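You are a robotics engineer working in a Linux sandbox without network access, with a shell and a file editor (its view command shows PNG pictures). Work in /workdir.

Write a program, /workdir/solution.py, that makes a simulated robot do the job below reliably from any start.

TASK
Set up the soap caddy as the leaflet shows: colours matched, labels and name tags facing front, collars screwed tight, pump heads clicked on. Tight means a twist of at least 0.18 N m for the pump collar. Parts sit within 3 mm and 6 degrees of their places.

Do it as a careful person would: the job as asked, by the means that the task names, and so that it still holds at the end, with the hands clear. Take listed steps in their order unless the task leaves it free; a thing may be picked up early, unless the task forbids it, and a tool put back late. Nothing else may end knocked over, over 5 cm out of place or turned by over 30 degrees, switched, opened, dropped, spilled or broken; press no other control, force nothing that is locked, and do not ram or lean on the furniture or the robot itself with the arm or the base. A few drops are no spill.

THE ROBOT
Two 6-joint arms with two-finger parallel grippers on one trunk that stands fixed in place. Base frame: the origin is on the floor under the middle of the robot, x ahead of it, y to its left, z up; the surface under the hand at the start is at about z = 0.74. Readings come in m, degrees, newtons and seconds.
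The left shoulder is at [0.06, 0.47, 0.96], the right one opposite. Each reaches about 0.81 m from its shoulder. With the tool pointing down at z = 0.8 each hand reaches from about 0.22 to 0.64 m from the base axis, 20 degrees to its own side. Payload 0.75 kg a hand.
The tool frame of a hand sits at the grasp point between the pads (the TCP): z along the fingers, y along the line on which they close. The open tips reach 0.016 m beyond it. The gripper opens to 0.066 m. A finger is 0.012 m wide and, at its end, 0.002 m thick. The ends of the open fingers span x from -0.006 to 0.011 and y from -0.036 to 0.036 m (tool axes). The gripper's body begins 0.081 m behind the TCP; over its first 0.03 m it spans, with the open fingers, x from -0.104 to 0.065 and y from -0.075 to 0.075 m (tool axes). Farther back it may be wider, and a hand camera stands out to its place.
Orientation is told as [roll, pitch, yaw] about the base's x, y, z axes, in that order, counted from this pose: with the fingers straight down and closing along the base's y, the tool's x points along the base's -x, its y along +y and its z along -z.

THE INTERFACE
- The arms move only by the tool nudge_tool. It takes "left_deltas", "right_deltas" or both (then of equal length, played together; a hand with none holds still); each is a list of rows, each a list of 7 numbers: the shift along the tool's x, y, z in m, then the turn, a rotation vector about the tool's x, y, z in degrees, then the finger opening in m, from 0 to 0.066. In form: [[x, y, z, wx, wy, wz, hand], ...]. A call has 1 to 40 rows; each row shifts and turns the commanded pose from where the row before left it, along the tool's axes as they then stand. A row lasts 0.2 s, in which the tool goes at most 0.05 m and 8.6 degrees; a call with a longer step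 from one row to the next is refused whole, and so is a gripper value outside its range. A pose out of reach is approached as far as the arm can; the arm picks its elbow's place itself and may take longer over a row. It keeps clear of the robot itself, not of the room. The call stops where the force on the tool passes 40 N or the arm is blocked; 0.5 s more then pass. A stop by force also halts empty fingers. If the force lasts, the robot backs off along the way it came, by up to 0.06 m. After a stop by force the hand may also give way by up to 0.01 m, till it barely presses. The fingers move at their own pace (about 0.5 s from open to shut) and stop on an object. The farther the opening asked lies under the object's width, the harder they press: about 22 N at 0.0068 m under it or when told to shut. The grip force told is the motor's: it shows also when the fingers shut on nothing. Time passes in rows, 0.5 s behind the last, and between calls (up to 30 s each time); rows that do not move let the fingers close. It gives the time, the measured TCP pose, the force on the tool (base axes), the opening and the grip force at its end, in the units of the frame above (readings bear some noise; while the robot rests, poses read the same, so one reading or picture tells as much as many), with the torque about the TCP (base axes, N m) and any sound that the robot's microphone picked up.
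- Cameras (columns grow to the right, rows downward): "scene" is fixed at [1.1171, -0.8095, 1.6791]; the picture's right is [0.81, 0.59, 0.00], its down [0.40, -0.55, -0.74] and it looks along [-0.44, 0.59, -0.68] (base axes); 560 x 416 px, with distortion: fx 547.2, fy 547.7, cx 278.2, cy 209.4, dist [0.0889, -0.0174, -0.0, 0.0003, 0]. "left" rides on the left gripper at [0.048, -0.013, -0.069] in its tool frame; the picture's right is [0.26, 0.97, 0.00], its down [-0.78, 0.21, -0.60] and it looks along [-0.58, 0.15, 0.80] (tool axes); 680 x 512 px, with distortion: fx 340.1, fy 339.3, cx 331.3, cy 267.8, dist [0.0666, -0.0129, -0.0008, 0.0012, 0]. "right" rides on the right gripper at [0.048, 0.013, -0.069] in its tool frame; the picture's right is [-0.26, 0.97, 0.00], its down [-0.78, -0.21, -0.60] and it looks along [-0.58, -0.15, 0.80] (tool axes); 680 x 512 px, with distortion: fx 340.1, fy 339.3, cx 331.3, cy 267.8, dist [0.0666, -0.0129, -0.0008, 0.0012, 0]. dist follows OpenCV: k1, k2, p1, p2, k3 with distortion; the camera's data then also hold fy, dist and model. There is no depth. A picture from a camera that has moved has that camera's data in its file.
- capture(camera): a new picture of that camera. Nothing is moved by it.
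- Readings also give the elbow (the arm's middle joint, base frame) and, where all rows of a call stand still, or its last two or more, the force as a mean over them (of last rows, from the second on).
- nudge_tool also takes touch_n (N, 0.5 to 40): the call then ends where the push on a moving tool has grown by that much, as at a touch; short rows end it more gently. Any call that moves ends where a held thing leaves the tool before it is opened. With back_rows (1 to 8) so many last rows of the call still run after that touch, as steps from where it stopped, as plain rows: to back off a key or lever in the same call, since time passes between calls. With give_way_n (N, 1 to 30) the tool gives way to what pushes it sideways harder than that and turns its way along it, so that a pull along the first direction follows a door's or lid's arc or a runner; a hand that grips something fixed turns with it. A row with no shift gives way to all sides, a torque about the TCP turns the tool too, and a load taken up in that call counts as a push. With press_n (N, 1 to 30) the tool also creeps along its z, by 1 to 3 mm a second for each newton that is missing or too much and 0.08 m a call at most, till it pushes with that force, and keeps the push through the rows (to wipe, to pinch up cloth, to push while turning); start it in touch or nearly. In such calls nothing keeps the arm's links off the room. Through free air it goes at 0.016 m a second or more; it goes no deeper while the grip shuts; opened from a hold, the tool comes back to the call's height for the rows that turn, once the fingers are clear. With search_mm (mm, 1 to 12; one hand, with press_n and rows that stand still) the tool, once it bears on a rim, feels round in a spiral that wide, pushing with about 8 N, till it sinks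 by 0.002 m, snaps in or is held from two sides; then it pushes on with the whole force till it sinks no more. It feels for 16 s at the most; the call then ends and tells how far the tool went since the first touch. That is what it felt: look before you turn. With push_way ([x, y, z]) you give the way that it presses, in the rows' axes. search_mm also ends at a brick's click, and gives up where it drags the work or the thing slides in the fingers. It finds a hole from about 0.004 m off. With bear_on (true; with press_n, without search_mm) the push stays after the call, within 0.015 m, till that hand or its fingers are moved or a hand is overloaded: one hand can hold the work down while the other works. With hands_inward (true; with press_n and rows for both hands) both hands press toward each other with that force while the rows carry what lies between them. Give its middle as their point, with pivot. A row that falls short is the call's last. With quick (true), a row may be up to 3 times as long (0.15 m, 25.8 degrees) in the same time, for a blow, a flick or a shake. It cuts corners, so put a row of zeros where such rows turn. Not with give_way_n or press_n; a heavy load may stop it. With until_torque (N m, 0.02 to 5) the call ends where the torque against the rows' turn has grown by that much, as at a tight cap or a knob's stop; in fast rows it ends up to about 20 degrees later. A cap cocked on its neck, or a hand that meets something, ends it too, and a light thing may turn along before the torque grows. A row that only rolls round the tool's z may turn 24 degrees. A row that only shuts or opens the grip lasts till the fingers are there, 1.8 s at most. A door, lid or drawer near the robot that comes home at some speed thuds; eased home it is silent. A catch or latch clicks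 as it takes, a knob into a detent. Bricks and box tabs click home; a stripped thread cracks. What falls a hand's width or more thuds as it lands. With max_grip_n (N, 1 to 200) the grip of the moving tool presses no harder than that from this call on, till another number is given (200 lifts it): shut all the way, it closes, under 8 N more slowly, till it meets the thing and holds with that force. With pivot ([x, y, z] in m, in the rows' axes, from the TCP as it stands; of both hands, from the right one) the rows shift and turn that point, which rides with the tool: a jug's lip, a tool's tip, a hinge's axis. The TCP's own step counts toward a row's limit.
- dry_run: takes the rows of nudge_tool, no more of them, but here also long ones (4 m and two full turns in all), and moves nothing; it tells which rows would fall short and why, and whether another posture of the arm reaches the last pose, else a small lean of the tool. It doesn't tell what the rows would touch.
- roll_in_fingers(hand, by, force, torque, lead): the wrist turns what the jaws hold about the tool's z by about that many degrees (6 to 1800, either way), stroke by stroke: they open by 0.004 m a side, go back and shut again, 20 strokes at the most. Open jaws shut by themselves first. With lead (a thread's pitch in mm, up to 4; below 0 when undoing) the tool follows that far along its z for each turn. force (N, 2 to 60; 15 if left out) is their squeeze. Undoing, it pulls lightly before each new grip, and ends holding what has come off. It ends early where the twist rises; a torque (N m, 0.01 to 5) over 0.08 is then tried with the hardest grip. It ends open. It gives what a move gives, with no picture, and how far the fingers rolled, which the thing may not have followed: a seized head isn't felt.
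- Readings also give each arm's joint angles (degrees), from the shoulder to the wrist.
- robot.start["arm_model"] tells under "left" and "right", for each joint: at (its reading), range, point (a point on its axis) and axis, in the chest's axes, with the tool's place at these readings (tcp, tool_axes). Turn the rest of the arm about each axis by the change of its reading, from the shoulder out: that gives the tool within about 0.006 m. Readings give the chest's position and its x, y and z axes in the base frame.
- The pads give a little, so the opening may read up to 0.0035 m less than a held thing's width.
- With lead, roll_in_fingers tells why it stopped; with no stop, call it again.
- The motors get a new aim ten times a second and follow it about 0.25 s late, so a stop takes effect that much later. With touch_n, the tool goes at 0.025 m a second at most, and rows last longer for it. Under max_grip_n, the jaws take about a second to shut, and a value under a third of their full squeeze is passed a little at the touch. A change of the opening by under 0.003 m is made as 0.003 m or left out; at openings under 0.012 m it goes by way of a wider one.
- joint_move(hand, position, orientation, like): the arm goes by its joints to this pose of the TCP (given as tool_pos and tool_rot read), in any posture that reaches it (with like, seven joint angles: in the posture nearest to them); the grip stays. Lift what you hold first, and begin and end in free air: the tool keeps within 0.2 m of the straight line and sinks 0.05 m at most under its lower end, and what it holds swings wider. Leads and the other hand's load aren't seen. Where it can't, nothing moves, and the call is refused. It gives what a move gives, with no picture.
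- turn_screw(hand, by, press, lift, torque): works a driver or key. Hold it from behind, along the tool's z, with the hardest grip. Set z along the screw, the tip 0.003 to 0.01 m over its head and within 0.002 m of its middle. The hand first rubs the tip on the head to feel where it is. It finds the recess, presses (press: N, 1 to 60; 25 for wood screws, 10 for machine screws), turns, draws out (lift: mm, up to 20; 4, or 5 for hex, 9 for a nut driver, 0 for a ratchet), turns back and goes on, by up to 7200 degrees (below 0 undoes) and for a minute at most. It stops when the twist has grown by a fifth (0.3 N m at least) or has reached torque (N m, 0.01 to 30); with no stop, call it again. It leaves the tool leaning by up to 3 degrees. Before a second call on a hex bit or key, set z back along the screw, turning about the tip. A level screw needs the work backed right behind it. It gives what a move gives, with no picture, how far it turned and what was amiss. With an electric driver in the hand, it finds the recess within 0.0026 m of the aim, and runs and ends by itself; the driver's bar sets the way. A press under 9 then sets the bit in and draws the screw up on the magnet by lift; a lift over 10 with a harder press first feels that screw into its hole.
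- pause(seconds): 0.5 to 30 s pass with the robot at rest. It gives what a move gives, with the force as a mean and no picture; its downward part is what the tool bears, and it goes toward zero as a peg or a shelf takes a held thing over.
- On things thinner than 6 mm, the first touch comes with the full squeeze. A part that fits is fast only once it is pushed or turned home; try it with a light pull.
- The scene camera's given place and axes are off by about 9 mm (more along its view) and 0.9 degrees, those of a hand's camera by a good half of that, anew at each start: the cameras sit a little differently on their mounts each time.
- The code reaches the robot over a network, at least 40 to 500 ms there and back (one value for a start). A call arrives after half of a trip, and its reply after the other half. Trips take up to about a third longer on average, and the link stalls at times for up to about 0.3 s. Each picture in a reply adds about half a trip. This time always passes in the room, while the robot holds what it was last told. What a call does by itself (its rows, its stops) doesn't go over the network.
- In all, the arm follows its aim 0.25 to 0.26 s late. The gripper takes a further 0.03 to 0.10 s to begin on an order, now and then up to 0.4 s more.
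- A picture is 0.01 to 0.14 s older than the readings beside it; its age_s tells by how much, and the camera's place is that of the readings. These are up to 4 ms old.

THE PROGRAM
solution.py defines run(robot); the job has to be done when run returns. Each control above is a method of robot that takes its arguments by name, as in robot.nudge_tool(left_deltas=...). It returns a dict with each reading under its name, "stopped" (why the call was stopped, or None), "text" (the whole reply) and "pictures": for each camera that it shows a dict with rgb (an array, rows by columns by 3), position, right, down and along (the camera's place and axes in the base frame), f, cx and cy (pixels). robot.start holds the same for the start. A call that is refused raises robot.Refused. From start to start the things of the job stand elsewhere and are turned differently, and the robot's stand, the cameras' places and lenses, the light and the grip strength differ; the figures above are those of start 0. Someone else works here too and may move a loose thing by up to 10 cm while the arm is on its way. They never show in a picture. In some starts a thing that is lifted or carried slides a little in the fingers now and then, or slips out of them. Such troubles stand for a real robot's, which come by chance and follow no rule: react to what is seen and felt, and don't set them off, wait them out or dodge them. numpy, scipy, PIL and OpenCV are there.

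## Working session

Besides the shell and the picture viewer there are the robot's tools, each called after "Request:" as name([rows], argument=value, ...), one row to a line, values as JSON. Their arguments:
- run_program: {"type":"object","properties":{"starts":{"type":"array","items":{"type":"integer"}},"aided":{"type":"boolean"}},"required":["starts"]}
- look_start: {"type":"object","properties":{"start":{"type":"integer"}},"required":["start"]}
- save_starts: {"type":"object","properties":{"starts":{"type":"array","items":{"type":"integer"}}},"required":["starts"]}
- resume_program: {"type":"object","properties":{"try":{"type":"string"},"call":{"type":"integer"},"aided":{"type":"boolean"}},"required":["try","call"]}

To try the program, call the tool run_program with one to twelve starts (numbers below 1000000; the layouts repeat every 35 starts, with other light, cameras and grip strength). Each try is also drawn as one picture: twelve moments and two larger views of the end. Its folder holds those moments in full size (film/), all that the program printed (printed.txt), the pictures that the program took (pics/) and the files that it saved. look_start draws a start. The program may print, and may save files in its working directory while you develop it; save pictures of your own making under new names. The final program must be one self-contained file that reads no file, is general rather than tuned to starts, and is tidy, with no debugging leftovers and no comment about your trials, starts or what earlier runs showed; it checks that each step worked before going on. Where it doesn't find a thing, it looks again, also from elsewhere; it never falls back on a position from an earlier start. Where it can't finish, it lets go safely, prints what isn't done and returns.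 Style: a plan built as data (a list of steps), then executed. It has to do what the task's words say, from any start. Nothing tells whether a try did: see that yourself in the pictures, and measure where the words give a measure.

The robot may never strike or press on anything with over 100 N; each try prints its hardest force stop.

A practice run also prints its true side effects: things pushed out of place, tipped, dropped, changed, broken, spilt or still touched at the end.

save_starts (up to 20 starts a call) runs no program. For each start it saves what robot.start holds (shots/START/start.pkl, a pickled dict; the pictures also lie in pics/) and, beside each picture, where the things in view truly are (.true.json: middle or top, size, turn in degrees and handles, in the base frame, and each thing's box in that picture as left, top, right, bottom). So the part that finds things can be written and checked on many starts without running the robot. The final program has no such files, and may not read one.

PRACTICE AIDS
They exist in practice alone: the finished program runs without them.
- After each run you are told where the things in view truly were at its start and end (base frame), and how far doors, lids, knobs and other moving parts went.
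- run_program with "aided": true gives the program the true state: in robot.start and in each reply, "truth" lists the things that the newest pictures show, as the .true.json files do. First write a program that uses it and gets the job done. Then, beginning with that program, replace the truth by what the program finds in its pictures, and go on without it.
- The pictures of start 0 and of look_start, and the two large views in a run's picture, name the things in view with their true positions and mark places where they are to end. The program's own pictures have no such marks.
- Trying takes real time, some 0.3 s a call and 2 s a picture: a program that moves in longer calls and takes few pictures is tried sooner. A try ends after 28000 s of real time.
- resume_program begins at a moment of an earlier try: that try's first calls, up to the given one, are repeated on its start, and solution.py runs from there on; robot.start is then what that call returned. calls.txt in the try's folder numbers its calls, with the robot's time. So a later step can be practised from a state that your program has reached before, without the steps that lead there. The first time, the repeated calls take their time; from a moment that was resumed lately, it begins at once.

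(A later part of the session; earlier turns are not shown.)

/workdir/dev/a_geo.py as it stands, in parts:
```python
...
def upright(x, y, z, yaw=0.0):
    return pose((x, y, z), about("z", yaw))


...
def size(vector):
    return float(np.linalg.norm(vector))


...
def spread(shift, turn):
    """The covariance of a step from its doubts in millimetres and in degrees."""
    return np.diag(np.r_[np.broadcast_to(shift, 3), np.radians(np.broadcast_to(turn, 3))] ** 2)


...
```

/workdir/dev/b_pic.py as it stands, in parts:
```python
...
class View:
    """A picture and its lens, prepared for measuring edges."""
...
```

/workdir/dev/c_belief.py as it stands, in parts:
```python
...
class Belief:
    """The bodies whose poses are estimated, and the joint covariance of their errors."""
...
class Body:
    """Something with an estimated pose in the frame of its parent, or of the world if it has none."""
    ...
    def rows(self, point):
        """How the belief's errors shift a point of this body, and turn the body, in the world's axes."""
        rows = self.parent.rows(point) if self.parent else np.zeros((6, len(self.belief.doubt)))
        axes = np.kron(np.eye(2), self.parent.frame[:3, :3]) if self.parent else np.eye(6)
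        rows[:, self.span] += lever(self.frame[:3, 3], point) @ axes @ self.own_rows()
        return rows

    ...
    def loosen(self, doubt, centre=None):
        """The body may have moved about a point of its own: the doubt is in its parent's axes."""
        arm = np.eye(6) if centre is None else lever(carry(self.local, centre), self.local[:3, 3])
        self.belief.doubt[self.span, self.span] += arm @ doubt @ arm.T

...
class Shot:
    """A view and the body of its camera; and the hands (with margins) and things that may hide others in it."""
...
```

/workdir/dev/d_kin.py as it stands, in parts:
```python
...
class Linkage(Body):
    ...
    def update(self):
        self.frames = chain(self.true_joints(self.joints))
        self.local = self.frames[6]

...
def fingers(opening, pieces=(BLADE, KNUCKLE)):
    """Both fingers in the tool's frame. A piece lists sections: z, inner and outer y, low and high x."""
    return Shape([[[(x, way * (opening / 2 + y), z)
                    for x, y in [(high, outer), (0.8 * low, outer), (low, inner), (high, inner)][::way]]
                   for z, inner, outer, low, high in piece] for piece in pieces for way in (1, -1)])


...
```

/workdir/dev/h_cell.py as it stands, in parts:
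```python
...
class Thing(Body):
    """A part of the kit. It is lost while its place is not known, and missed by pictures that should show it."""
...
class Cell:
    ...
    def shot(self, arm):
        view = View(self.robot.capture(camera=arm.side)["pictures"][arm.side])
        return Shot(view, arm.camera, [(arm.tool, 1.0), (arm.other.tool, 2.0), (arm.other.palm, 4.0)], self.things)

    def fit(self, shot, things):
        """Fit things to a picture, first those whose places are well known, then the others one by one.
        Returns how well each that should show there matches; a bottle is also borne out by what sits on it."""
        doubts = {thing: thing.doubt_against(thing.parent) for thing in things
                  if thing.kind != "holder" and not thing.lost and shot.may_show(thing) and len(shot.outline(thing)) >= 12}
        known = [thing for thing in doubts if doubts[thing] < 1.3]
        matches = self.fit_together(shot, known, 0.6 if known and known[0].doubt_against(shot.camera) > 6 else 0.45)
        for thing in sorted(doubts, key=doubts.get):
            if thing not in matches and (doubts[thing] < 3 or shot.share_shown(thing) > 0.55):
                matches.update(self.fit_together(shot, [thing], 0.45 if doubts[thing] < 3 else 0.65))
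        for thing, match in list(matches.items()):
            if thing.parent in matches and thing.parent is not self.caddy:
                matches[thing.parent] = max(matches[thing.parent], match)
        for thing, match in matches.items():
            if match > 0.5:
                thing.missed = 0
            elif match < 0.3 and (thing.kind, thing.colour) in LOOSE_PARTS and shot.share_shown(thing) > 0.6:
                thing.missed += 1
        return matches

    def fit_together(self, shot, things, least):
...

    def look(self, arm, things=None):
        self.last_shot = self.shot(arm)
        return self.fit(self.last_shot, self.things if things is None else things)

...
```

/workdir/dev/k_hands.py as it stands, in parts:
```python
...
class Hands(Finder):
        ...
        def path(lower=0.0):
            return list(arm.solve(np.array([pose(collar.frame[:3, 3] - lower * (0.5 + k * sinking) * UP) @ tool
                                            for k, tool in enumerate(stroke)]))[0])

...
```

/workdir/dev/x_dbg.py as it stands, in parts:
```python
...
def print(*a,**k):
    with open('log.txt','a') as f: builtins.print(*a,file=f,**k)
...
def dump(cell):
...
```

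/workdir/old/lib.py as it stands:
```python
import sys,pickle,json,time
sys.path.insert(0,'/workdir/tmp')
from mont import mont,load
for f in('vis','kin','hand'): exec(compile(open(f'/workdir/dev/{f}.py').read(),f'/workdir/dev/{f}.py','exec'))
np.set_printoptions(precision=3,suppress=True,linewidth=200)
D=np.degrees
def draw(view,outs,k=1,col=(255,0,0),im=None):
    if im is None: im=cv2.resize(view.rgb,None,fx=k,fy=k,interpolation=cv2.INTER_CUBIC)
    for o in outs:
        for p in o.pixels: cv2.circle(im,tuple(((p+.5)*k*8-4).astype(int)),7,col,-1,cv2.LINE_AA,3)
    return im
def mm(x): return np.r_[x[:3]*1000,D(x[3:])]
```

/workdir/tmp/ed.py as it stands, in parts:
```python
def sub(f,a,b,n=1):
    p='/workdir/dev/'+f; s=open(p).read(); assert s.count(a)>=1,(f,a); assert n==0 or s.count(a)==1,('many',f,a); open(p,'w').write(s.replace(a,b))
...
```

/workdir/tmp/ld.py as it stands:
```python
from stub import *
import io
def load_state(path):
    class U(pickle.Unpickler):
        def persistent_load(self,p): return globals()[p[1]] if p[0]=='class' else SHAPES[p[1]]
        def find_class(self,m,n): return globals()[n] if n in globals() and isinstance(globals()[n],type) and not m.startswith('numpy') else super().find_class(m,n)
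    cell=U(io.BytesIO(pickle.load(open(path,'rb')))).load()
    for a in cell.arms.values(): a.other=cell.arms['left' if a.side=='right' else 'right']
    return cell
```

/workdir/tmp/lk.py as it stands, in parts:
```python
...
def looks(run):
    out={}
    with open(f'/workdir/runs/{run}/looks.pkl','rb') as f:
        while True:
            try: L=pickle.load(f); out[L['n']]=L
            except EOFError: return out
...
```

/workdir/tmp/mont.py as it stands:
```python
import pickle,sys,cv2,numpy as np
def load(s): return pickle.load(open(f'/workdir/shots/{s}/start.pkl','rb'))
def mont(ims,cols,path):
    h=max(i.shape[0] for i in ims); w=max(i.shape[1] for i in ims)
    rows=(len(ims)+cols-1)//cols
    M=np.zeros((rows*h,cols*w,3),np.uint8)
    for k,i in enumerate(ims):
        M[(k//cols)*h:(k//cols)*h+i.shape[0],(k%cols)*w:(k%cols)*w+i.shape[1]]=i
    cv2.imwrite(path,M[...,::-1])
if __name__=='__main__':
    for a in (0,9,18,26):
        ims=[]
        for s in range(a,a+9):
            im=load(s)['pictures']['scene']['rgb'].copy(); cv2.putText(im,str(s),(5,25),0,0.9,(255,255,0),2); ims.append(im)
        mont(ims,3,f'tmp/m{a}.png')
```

```bash
cd /workdir/tmp; cat ed.py; cat > p1.py <<'E'
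from ed import *
sub('h_cell','''        for thing, match in list(matches.items()):
            if thing.parent in matches''','''        for thing in matches:
            if thing.kind == "head" and self.turn_spout(shot, thing):
                matches.update(self.fit_together(shot, [thing], 0.0))
        for thing, match in list(matches.items()):
            if thing.parent in matches''')
sub('h_cell','''    def look(self, arm, things=None):''','''    def turn_spout(self, shot, head):
        """A head matches fairly well however it is turned: turn it if it matches clearly better so."""
        local, counts = head.local, {}
        for turn in range(-36, 37, 4):
            head.local = local @ upright(0, 0, 0, turn)
            outline = shot.outline(head)
            counts[turn] = outline.match(2.5) * len(outline)
        turn = max(counts, key=counts.get)
        is_turned = abs(turn) > 4 and counts[turn] > 1.1 * counts[0] + 6
        head.local = local @ upright(0, 0, 0, turn * is_turned)
        if is_turned:
            print('      spout', turn, np.array(list(counts.values())).round())
            axis = np.r_[0, 0, 0, np.radians(3) * local[:3, 2]]
            head.loosen(np.outer(axis, axis))
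        return is_turned

    def look(self, arm, things=None):''')
E
python3 p1.py; sed -n 1,58p ../dev/b_pic.py; cat stub.py
```

```text
def sub(f,a,b,n=1):
    p='/workdir/dev/'+f; s=open(p).read(); assert s.count(a)>=1,(f,a); assert n==0 or s.count(a)==1,('many',f,a); open(p,'w').write(s.replace(a,b))
def cut(f,a,b,new):
    """replace from marker a up to (not including) marker b"""
    p='/workdir/dev/'+f; s=open(p).read(); assert s.count(a)==1,(f,a,s.count(a)); i=s.index(a); j=len(s) if b is None else s.index(b,i+1); open(p,'w').write(s[:i]+new+s[j:])


# ---------------------------------------------------------------------- pictures

BRIGHT = np.array([1.0, 0.0, 0.0])


class View:
    """A picture and its lens, prepared for measuring edges."""

    def __init__(self, picture):
        self.rgb = np.ascontiguousarray(picture["rgb"])
        self.size = np.array(self.rgb.shape[1::-1])
        self.focal = np.array([picture["f"], picture.get("fy", picture["f"])])
        self.centre = np.array([picture["cx"], picture["cy"]])
        self.dist = np.array(picture.get("dist", np.zeros(5)), float)
        u, _, v = np.linalg.svd(np.array([picture["right"], picture["down"], picture["along"]]).T)
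        self.stated = pose(1000 * np.array(picture["position"]), u @ v)
        log = np.log(cv2.GaussianBlur(self.rgb.astype(np.float32), (0, 0), 0.7) + 30)
        red, green, blue = log.transpose(2, 0, 1)
        self.tones = np.dstack([(red + green + blue) / 3, red - green, blue - green])
        self.slopes = {}

    def project(self, points):
        """Pixels of points given in the camera's frame."""
        flat = np.clip(points[..., :2] / np.maximum(points[..., 2:], 0.1), -1.4, 1.4)
        x, y = flat[..., 0], flat[..., 1]
        k1, k2, p1, p2, k3 = self.dist
        r2 = x * x + y * y
        gain = 1 + r2 * (k1 + r2 * (k2 + r2 * k3))
        return self.centre + self.focal * np.stack([x * gain + 2 * p1 * x * y + p2 * (r2 + 2 * x * x),
                                                    y * gain + p1 * (r2 + 2 * y * y) + 2 * p2 * x * y], -1)

    def rays(self, pixels):
        """Directions of pixels in the camera's frame."""
        matrix = np.array([[self.focal[0], 0, self.centre[0]], [0, self.focal[1], self.centre[1]], [0, 0, 1]])
        flat = cv2.undistortPoints(np.array(pixels, float).reshape(-1, 1, 2), matrix, self.dist).reshape(-1, 2)
        return np.c_[flat, np.ones(len(flat))]

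    def shows(self, pixels, border=3):
        return ((pixels > border) & (pixels < self.size - 1 - border)).all(-1)

    def slope(self, blur):
        """Gradients of the three tones along columns and rows, at a scale."""
        if blur not in self.slopes:
            soft = cv2.GaussianBlur(self.tones, (0, 0), blur)
            self.slopes[blur] = [cv2.Sobel(soft, cv2.CV_32F, *order) * blur / 8 for order in ((1, 0), (0, 1))]
        return self.slopes[blur]


def sample(image, pixels):
    flat = pixels.reshape(-1, pixels.shape[-2], 2).astype(np.float32)
    return cv2.remap(image, flat[..., 0], flat[..., 1], cv2.INTER_LINEAR,
                     borderMode=cv2.BORDER_REPLICATE).reshape(pixels.shape[:-1] + (3,))


def unscreened(points, screens):
    """Which points, in the camera's frame, lie behind none of the screens: shapes with frames and margins."""
from lib import *
def desc(leg,t):
    if leg.arm is None: return 'NONE'
    z=-(t.frame@leg.hold.tool)[:3,2]; return f"{leg.arm.side[0]}{D(np.arccos(min(z[2],1))):.0f}{'u' if leg.hold.tool[2,0]>0 else 'd'}:{leg.cost:.1f}"
class Stub:
    def __init__(s,n): s.start=pickle.load(open(f'/workdir/shots/{n}/start.pkl','rb'))
def stub(n):
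    tr=json.load(open(f'/workdir/shots/{n}/pics/000_scene.true.json'))['things']
    b=np.mean([t['centre'] for t in tr if t['name']=='square pump bottle'],0)*1000; p=np.mean([t['centre'] for t in tr if t['name']=='dip tube pump'],0)*1000
    d=p-b; yaw=np.arctan2(d[1],d[0])-np.arctan2(580,-22); o=b+spin([0,0,yaw])@[40,290,0]; o[2]=740; K=pose(o,spin([0,0,yaw]))
    cell=Job(Stub(n),K); cell.K=K
    def put(t,T): t.put(None,T,spread(0,0)); t.lost=False
    put(cell.all('caddy')[0],upright(30,0,0))
    for i,(k,yw,hy) in enumerate(zip((-1,0,1),(4,8,-6),(15,-10,0))):
        for kind,x,cols,a in(('bottle',-40,('purple','teal','orange'),yw),('tag',55,('orange','purple','teal'),0),('clip',130.3,('teal','orange','purple'),0)):
            put(cell.all(kind,cols[i])[0],upright(x,-290+k*85,4,a))
        put(cell.all('holder')[i],upright(55,-290+k*85,4)); put(cell.all('collar')[i],upright(35,290+k*85,4)); put(cell.all('head')[i],upright(115,290+k*85,4,hy))
    for kind,name,mid in(('collar','pump collar',0),('head','press-on pump head',13.3)):
        for t,u in zip(cell.all(kind),[u for u in tr if u['name']==name]):
            c=carry(inverse(K),1000*np.array(u['centre'])); a=u['yaw']-90-D(yaw); near=min(cell.all(kind),key=lambda t:size(t.frame[:2,3]-c[:2])); put(near,upright(c[0],c[1],4,a)@pose((-mid,0,0)))
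    cell.belief.doubt*=1e-4
    return cell
def mm(x): return np.r_[x[:3],np.degrees(x[3:])]Traceback (most recent call last):
  File "/workdir/tmp/p1.py", line 2, in <module>
    sub('h_cell','''        for thing, match in list(matches.items()):
    ~~~^^^^^^^^^^^^^^^^^^^^^^^^^^^^^^^^^^^^^^^^^^^^^^^^^^^^^^^^^^^^^^^
                if thing.parent in matches''','''        for thing in matches:
                ^^^^^^^^^^^^^^^^^^^^^^^^^^^^^^^^^^^^^^^^^^^^^^^^^^^^^^^^^^^^^^
    ...<2 lines>...
            for thing, match in list(matches.items()):
            ^^^^^^^^^^^^^^^^^^^^^^^^^^^^^^^^^^^^^^^^^^
                if thing.parent in matches''')
                ^^^^^^^^^^^^^^^^^^^^^^^^^^^^^^
  File "/workdir/tmp/ed.py", line 2, in sub
    p='/workdir/dev/'+f; s=open(p).read(); assert s.count(a)>=1,(f,a); assert n==0 or s.count(a)==1,('many',f,a); open(p,'w').write(s.replace(a,b))
                           ~~~~^^^
FileNotFoundError: [Errno 2] No such file or directory: '/workdir/dev/h_cell'
```

```bash
cd /workdir/tmp; sed -i "s/'h_cell'/'h_cell.py'/" p1.py; python3 p1.py; cat lib.py; ls ../runs/062_start177/pics | sed -n '1,4p;$p'; ls ../runs/062_start177/pics | wc -l; grep -l "looks.pkl" *.py
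```

```text
import sys,pickle,json,time,glob
sys.path.insert(0,'/workdir/tmp')
from mont import mont,load
for f in sorted(glob.glob('/workdir/dev/[a-w]_*.py')): exec(compile(open(f).read(),f,'exec'))
np.set_printoptions(precision=3,suppress=True,linewidth=200)
D=np.degrees
def draw(view,outs,k=1,col=(255,0,0),im=None):
    if im is None: im=cv2.resize(view.rgb,None,fx=k,fy=k,interpolation=cv2.INTER_CUBIC)
    for o in outs:
        for p in o.pixels: cv2.circle(im,tuple(((p+.5)*k*8-4).astype(int)),7,col,-1,cv2.LINE_AA,3)
    return im
def mm(x): return np.r_[x[:3],D(x[3:])]
000_left.json
000_left.png
000_right.json
000_right.png
993_scene.png
668
g1.py
g3.py
ih.py
lk.py
r12.py
v2.py
```

```bash
cd /workdir/tmp; cat lk.py; grep -n "def load" -A8 mont.py; cat > sp.py <<'E'
from lib import *
from multiprocessing import Pool
import os
def one(run):
    out=[]; h=open(f'/workdir/runs/{run}/looks.pkl','rb')
    while True:
        try: L=pickle.load(h)
        except Exception: break
        if not any(k=='head' and m is not None for k,c,T,m,held in L['things']): continue
        f=[g for d in (0,-1,1) for g in glob.glob(f"/workdir/runs/{run}/pics/{L['call']+d:03d}_{L['side']}.png")]
        if not f: continue
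        view=View(load(f[0])); B=Belief(); cam=Body(B,None,np.eye(4),spread(0,0)); tool=Body(B,None,L['tool'],spread(0,0),fingers(L['width']))
        ts=[Thing(B,k,T,spread(0,0),c) for k,c,T,m,held in L['things']]; shot=Shot(view,cam,[(tool,1.0)],ts)
        for t,(k,c,T,m,held) in zip(ts,L['things']):
            if k=='head' and m is not None:
                C={}
                for turn in range(-36,37,4):
                    t.local=T@upright(0,0,0,turn); o=shot.outline(t); C[turn]=(o.match(2.5)*len(o),len(o))
                t.local=T; out.append((run,L['n'],held,m,size(T[:3,3]),C))
    return out
runs=[os.path.basename(r) for r in sorted(glob.glob('/workdir/runs/062_*')+glob.glob('/workdir/runs/057_start1[46]*'))]
with Pool(os.cpu_count()) as p: R=sum(p.map(one,runs),[])
pickle.dump(R,open('sp.pkl','wb')); print(len(R))
E
nproc; time python3 sp.py
```

```text
from ld import *
import glob,os,json
from PIL import Image
def looks(run):
    out={}
    with open(f'/workdir/runs/{run}/looks.pkl','rb') as f:
        while True:
            try: L=pickle.load(f); out[L['n']]=L
            except EOFError: return out
def pic_of(run,L):
    o=cv2.imread(f"/workdir/runs/{run}/o{L['n']:03d}.jpg")[...,::-1].astype(float)
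    fs=[f for f in glob.glob(f"/workdir/runs/{run}/pics/*_{L['side']}.png") if L['call']-2<=int(os.path.basename(f).split('_')[0])<L['call']+120]
    f=min(fs,key=lambda f:np.abs(np.array(Image.open(f))[::8,::8,:3]-o[::8,::8]).mean())
    d=json.load(open(f[:-4]+'.json')); d['rgb']=np.array(Image.open(f))[...,:3]; return d
def scene(run,L):
    B=Belief(); cam=Body(B,None,np.eye(4),spread(0,0)); T=[]
    for k,c,F,m,h in L['things']:
        t=Thing(B,k,F,spread(0,0),c); T.append(t)
    tool=Body(B,None,L['tool'],spread(0,0),fingers(L['width']))
    return B,Shot(View(pic_of(run,L)),cam,[(tool,1.0)],T),T
if __name__=='__main__':
    run='051_start54'; LK=looks(run)
    for n in (292,297,298,301):
        B,sh,T=scene(run,LK[n]); g=lambda k:[t for t in T if t.kind==k and t.colour=='teal'][0]
        c,b=g('clip'),g('bottle'); seat=upright(0,0,123.8); k0=B.keep(); res=[]; rng=np.random.default_rng(0)
        for i in range(60):
            B.restore(k0); c.put(b,shifted(seat,np.r_[rng.normal(size=3)*[2,1,2],np.radians(rng.normal(size=3)*[5,10,10])]),spread(1,3))
            adjust(B,sh,[c],(4,3,2,1.4,1)); res.append((sh.outline(c).match(),mm(step_between(seat,c.local)).round(1)))
        for r in sorted(res,key=lambda r:-r[0])[:3]: print(n,round(r[0],2),r[1])
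2:def load(s): return pickle.load(open(f'/workdir/shots/{s}/start.pkl','rb'))
3-def mont(ims,cols,path):
4-    h=max(i.shape[0] for i in ims); w=max(i.shape[1] for i in ims)
5-    rows=(len(ims)+cols-1)//cols
6-    M=np.zeros((rows*h,cols*w,3),np.uint8)
7-    for k,i in enumerate(ims):
8-        M[(k//cols)*h:(k//cols)*h+i.shape[0],(k%cols)*w:(k%cols)*w+i.shape[1]]=i
9-    cv2.imwrite(path,M[...,::-1])
10-if __name__=='__main__':
2multiprocessing.pool.RemoteTraceback: 
"""
Traceback (most recent call last):
  File "/workdir/tmp/sp.py", line 12, in one
    view=View(load(f[0])); B=Belief(); cam=Body(B,None,np.eye(4),spread(0,0)); tool=Body(B,None,L['tool'],spread(0,0),fingers(L['width']))
              ~~~~^^^^^^
  File "/workdir/tmp/mont.py", line 2, in load
    def load(s): return pickle.load(open(f'/workdir/shots/{s}/start.pkl','rb'))
                                    ~~~~^^^^^^^^^^^^^^^^^^^^^^^^^^^^^^^^^^^^^^
FileNotFoundError: [Errno 2] No such file or directory: '/workdir/shots//workdir/runs/057_start141/pics/015_left.png/start.pkl'
"""

The above exception was the direct cause of the following exception:

Traceback (most recent call last):
  File "/workdir/tmp/sp.py", line 22, in <module>
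    with Pool(os.cpu_count()) as p: R=sum(p.map(one,runs),[])
                                          ~~~~~^^^^^^^^^^
FileNotFoundError: [Errno 2] No such file or directory: '/workdir/shots//workdir/runs/057_start141/pics/015_left.png/start.pkl'

real	0m0.794s
user	0m0.808s
sys	0m0.099s
```

```bash
cd /workdir/tmp; sed -i "s/<L\['call'\]+120/<L['call']+4/" lk.py; sed -i "s/^from lib import \*/from lk import */; s/view=View(load(f\[0\]))/view=View(pic_of(run,L))/" sp.py; time python3 sp.py; cat > sp2.py <<'E'
import pickle,numpy as np
R=pickle.load(open('sp.pkl','rb')); rows=[]
for run,n,held,m,d,C in R:
    c={k:v[0] for k,v in C.items()}; t=max(c,key=c.get)
    if abs(t)>4: rows.append(((c[t]-c[0])/(0.1*c[0]+6),run,n,held,round(m,2),round(d),t,round(c[0]),round(c[t]),C[0][1],C[t][1]))
print(len(R),len(rows))
for r in sorted(rows,reverse=True)[:45]: print(round(r[0],2),*r[1:])
E
python3 sp2.py
```

```text
1264
1264 1119
3.71 057_start146 243 False 0.59 114 -12 9 35 62 75
3.2 062_start179 165 False 1.0 160 28 2 21 21 33
2.86 062_start206 400 False 0.88 117 12 25 50 134 135
2.81 062_start197 355 False 0.94 124 28 3 20 116 116
2.74 062_start206 400 False 0.79 138 -16 29 54 145 149
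2.67 062_start183 375 False 0.91 133 36 6 24 86 98
2.67 062_start177 94 False 1.0 332 -20 0 16 49 58
2.46 062_start188 135 False 0.99 299 20 6 22 52 53
2.42 062_start179 287 False 0.83 134 12 13 31 87 95
2.37 057_start164 274 False 0.92 162 -16 5 21 75 73
2.36 062_start188 303 False 1.0 214 28 3 18 15 28
2.35 057_start141 305 False 0.97 140 -16 23 43 105 104
2.34 057_start141 287 False 0.94 135 -32 7 22 95 91
2.33 062_start183 374 False 0.76 140 20 12 28 110 102
2.33 062_start182 259 True 0.62 99 -24 15 32 61 84
2.33 062_start206 401 False 0.82 129 12 16 34 123 136
2.32 062_start182 272 False 0.67 154 24 6 21 122 111
2.27 062_start183 361 False 0.94 138 -16 5 20 65 82
2.22 062_start197 381 False 0.89 180 -36 10 25 91 88
2.21 057_start168 203 False 0.91 172 32 3 17 33 56
2.21 062_start179 301 False 0.86 139 28 15 32 107 104
2.2 062_start177 290 False 0.98 146 24 20 38 85 86
2.17 062_start185 285 False 0.74 154 -36 2 16 128 142
2.15 062_start197 356 False 0.9 112 36 2 15 134 134
2.13 062_start177 300 False 0.91 147 -28 21 38 85 84
2.12 062_start197 368 False 0.9 109 20 2 15 138 136
2.12 062_start197 225 False 0.98 216 -8 14 30 91 91
2.11 057_start141 305 False 1.0 156 -12 9 23 118 125
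2.01 062_start192 287 False 1.0 221 20 0 12 16 25
1.97 062_start179 313 False 0.93 152 12 10 24 110 115
1.94 062_start177 190 False 1.0 174 20 9 22 64 65
1.94 062_start209 350 False 0.91 323 -24 6 18 50 48
1.92 062_start183 185 False 1.0 405 -12 5 17 50 52
1.91 062_start185 286 False 0.89 133 -36 2 14 160 114
1.89 062_start180 237 False 0.82 114 20 10 23 113 119
1.87 057_start161 283 False 0.91 238 -32 20 35 88 95
1.86 062_start179 301 False 0.92 155 24 1 12 48 47
1.83 062_start209 330 False 0.98 356 24 9 22 42 44
1.8 062_start209 177 False 0.94 317 -8 4 15 55 55
1.8 062_start179 322 False 0.94 154 -12 9 22 128 136
1.79 062_start182 245 True 0.94 102 -32 28 44 135 133
1.76 062_start179 322 False 0.92 152 36 10 22 98 101
1.76 057_start168 336 False 0.85 133 -24 12 25 106 102
1.76 062_start179 312 False 0.87 181 -32 5 17 89 88
1.74 062_start188 301 False 0.92 160 16 12 24 76 75
real	0m36.265s
user	1m5.412s
sys	0m1.014s
```

```bash
cd /workdir/tmp; python3 - <<'E'
s=open('lk.py').read()
i=s.index('def pic_of'); j=s.index('    d=json.load')
s=s[:i]+'''@functools.cache
def thumbs(run,side):
    fs=glob.glob(f"/workdir/runs/{run}/pics/*_{side}.png"); return fs,np.array([cv2.resize(cv2.imread(f),(85,64),interpolation=cv2.INTER_AREA) for f in fs]).astype(np.int16)
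def pic_of(run,L):
    o=cv2.resize(cv2.imread(f"/workdir/runs/{run}/o{L['n']:03d}.jpg"),(85,64),interpolation=cv2.INTER_AREA).astype(np.int16); fs,T=thumbs(run,L['side'])
    f=fs[np.abs(T-o).mean((1,2,3)).argmin()]
'''+s[j:]
open('lk.py','w').write(s)
E
sed -i '/f=\[g for d in/d; /if not f: continue/d' sp.py; time python3 sp.py; python3 sp2.py | head -36
```

```text
2838
2838 881
3.53 062_start179 287 False 0.36 129 -8 31 62 81 72
2.9 062_start182 263 False 0.48 127 -12 51 83 99 98
2.76 062_start177 288 False 0.4 138 -16 35 62 86 86
2.68 062_start180 251 False 0.51 233 -16 29 53 55 56
2.36 062_start177 302 False 0.47 221 -12 38 61 69 68
2.31 062_start179 283 False 0.41 116 -8 30 51 72 57
2.08 062_start182 259 True 0.62 99 -16 42 64 61 74
2.01 062_start177 301 False 0.59 262 -16 29 47 51 53
2.01 057_start146 157 False 0.43 190 -8 25 42 56 56
1.95 062_start180 245 True 0.6 88 -20 48 69 73 89
1.57 057_start168 318 True 0.72 95 -12 43 59 58 65
1.53 062_start177 284 False 0.37 126 -16 34 49 91 95
1.5 062_start177 303 False 0.12 217 -12 0 9 19 9
1.49 062_start179 275 False 0.58 129 -8 62 80 98 97
1.34 062_start177 270 True 0.74 111 -16 40 53 51 71
1.34 062_start180 249 False 0.51 120 -20 62 79 105 103
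1.17 062_start177 276 False 0.59 139 -16 59 73 89 87
1.09 062_start209 192 False 0.73 133 -12 59 72 78 80
1.09 062_start188 296 True 0.67 99 -12 48 60 65 72
1.05 057_start161 163 False 0.72 182 -12 26 35 36 35
1.04 057_start146 269 False 0.61 169 28 11 18 18 30
1.0 062_start185 280 True 0.97 106 8 59 71 61 77
0.91 062_start209 338 False 1.0 283 -12 20 27 20 29
0.9 062_start192 281 False 0.74 195 -36 33 42 58 67
0.83 057_start143 264 False 1.0 98 36 13 19 13 45
0.8 057_start146 158 False 0.68 185 -8 15 21 22 21
0.71 062_start185 147 False 1.0 522 -20 10 15 10 15
0.64 062_start188 165 False 0.77 197 28 30 36 35 36
0.63 062_start177 285 False 0.55 153 -12 61 69 82 76
0.63 057_start161 273 False 0.75 214 24 23 28 24 46
0.61 057_start164 15 False 1.0 286 -16 19 24 19 34
0.6 062_start192 140 False 0.79 130 -36 61 69 73 72
0.6 057_start161 273 False 0.74 165 -16 53 60 62 66
0.59 062_start183 343 False 0.55 192 -16 35 41 61 64
0.59 057_start161 282 False 0.36 159 12 5 9 11 19
real	1m41.369s
user	2m58.874s
sys	0m5.028s
```

```bash
cd /workdir/tmp; cat > sp2.py <<'E'
import pickle,numpy as np
R=pickle.load(open('sp.pkl','rb')); rows=[]
for run,n,held,m,d,C in R:
    c={k:v[0]-0.5*v[1] for k,v in C.items()}; t=max(c,key=c.get)
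    if abs(t)>4: rows.append((c[t]-c[0],run,n,held,round(m,2),round(d),t,round(C[0][0]),round(C[t][0]),C[0][1],C[t][1]))
print(len(R),len(rows))
for r in sorted(rows,reverse=True)[:38]: print(round(r[0],1),*r[1:])
E
python3 sp2.py; cd ..; for f in runs/062_*; do echo $f $(grep -a -A25 "^STEP 25" $f/log.txt | grep -a "^== head" | head -1| cut -c9-35) $(grep -a -A40 "^STEP 25" $f/log.txt | grep -a "press 6" | head -1 | sed 's/.*h(//'); done
```

```text
2838 831
36.5 062_start179 287 False 0.36 129 -8 31 62 81 72
32.6 062_start182 263 False 0.48 127 -12 51 83 99 98
28.3 062_start179 283 False 0.41 116 -8 30 51 72 57
26.3 062_start177 288 False 0.4 138 -16 35 62 86 86
23.6 062_start177 302 False 0.47 221 -12 38 61 69 68
23.4 062_start180 251 False 0.51 233 -16 29 53 55 56
18.6 062_start179 275 False 0.58 129 -8 62 80 98 97
17.5 062_start180 249 False 0.51 120 -16 62 78 105 102
17.1 057_start146 157 False 0.43 190 -8 25 42 56 56
16.9 062_start177 301 False 0.59 262 -16 29 47 51 53
14.9 062_start177 276 False 0.59 139 -16 59 73 89 87
14.8 062_start182 259 True 0.62 99 -16 42 64 61 74
14.0 062_start177 303 False 0.12 217 -12 0 9 19 9
13.0 062_start180 245 True 0.6 88 -20 48 69 73 89
12.6 057_start168 318 True 0.72 95 -12 43 59 58 65
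12.4 062_start177 284 False 0.37 126 -16 34 49 91 95
12.0 062_start209 192 False 0.73 133 -16 59 71 78 78
10.6 062_start177 285 False 0.55 153 -12 61 69 82 76
9.5 057_start161 163 False 0.72 182 -12 26 35 36 35
8.3 062_start180 246 False 0.71 135 8 77 82 99 91
8.2 062_start188 296 True 0.67 99 -12 48 60 65 72
7.8 062_start192 140 False 0.79 130 -36 61 69 73 72
7.4 057_start164 241 False 0.69 96 20 82 84 104 93
6.6 062_start180 246 False 0.54 199 32 27 29 58 50
6.5 057_start146 158 False 0.68 185 -8 15 21 22 21
6.1 062_start177 270 True 0.74 111 -12 40 50 51 58
5.4 057_start164 241 False 0.75 91 32 70 71 89 81
5.2 062_start188 165 False 0.77 197 28 30 36 35 36
5.1 062_start180 224 False 0.69 200 16 49 55 63 65
5.0 062_start179 241 False 0.83 529 -8 34 39 41 41
4.8 057_start161 273 False 0.74 165 -16 53 60 62 66
4.5 062_start185 214 False 0.78 540 8 34 38 41 40
4.5 062_start197 361 False 0.81 198 -12 46 50 65 64
4.3 062_start206 382 False 0.69 197 -32 40 44 63 62
4.3 062_start192 45 False 1.0 409 20 17 19 34 29
4.1 062_start183 343 False 0.55 192 -16 35 41 61 64
4.1 057_start141 314 False 0.71 137 8 76 77 97 92
4.1 057_start168 319 False 0.55 196 16 34 36 57 53
runs/062_start175 left lean 36 az 151 down w2 -1.3,-0.1,144 y-2)
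runs/062_start177 left lean 12 az 150 down w2 0.1,1.2,143 y-15 t2)
runs/062_start179 left lean 12 az 150 down w2 0.0,0.8,143 y-13 t3)
runs/062_start180 left lean 36 az 150 down w2 -0.3,2.8,146 y-1 t2)
runs/062_start182 left lean 30 az 150 down w2 0.7,-0.3,143 y-3 t1)
runs/062_start183 left lean 36 az 150 down w2 -1.3,0.5,144 y0 t3)
runs/062_start185 left lean 18 az 150 down w2 -0.3,0.2,142 y0 t2)
runs/062_start188 left lean 30 az 150 down w2 -0.3,1.5,146 y-1 t1)
runs/062_start192 left lean 42 az 150 down w2 -0.3,-0.2,143 y0)
runs/062_start197 left lean 12 az 150 down w2 -0.3,-0.2,143 y0 t2)
runs/062_start206 left lean 36 az 150 down w2 0.7,-0.3,142 y-2)
runs/062_start209
```

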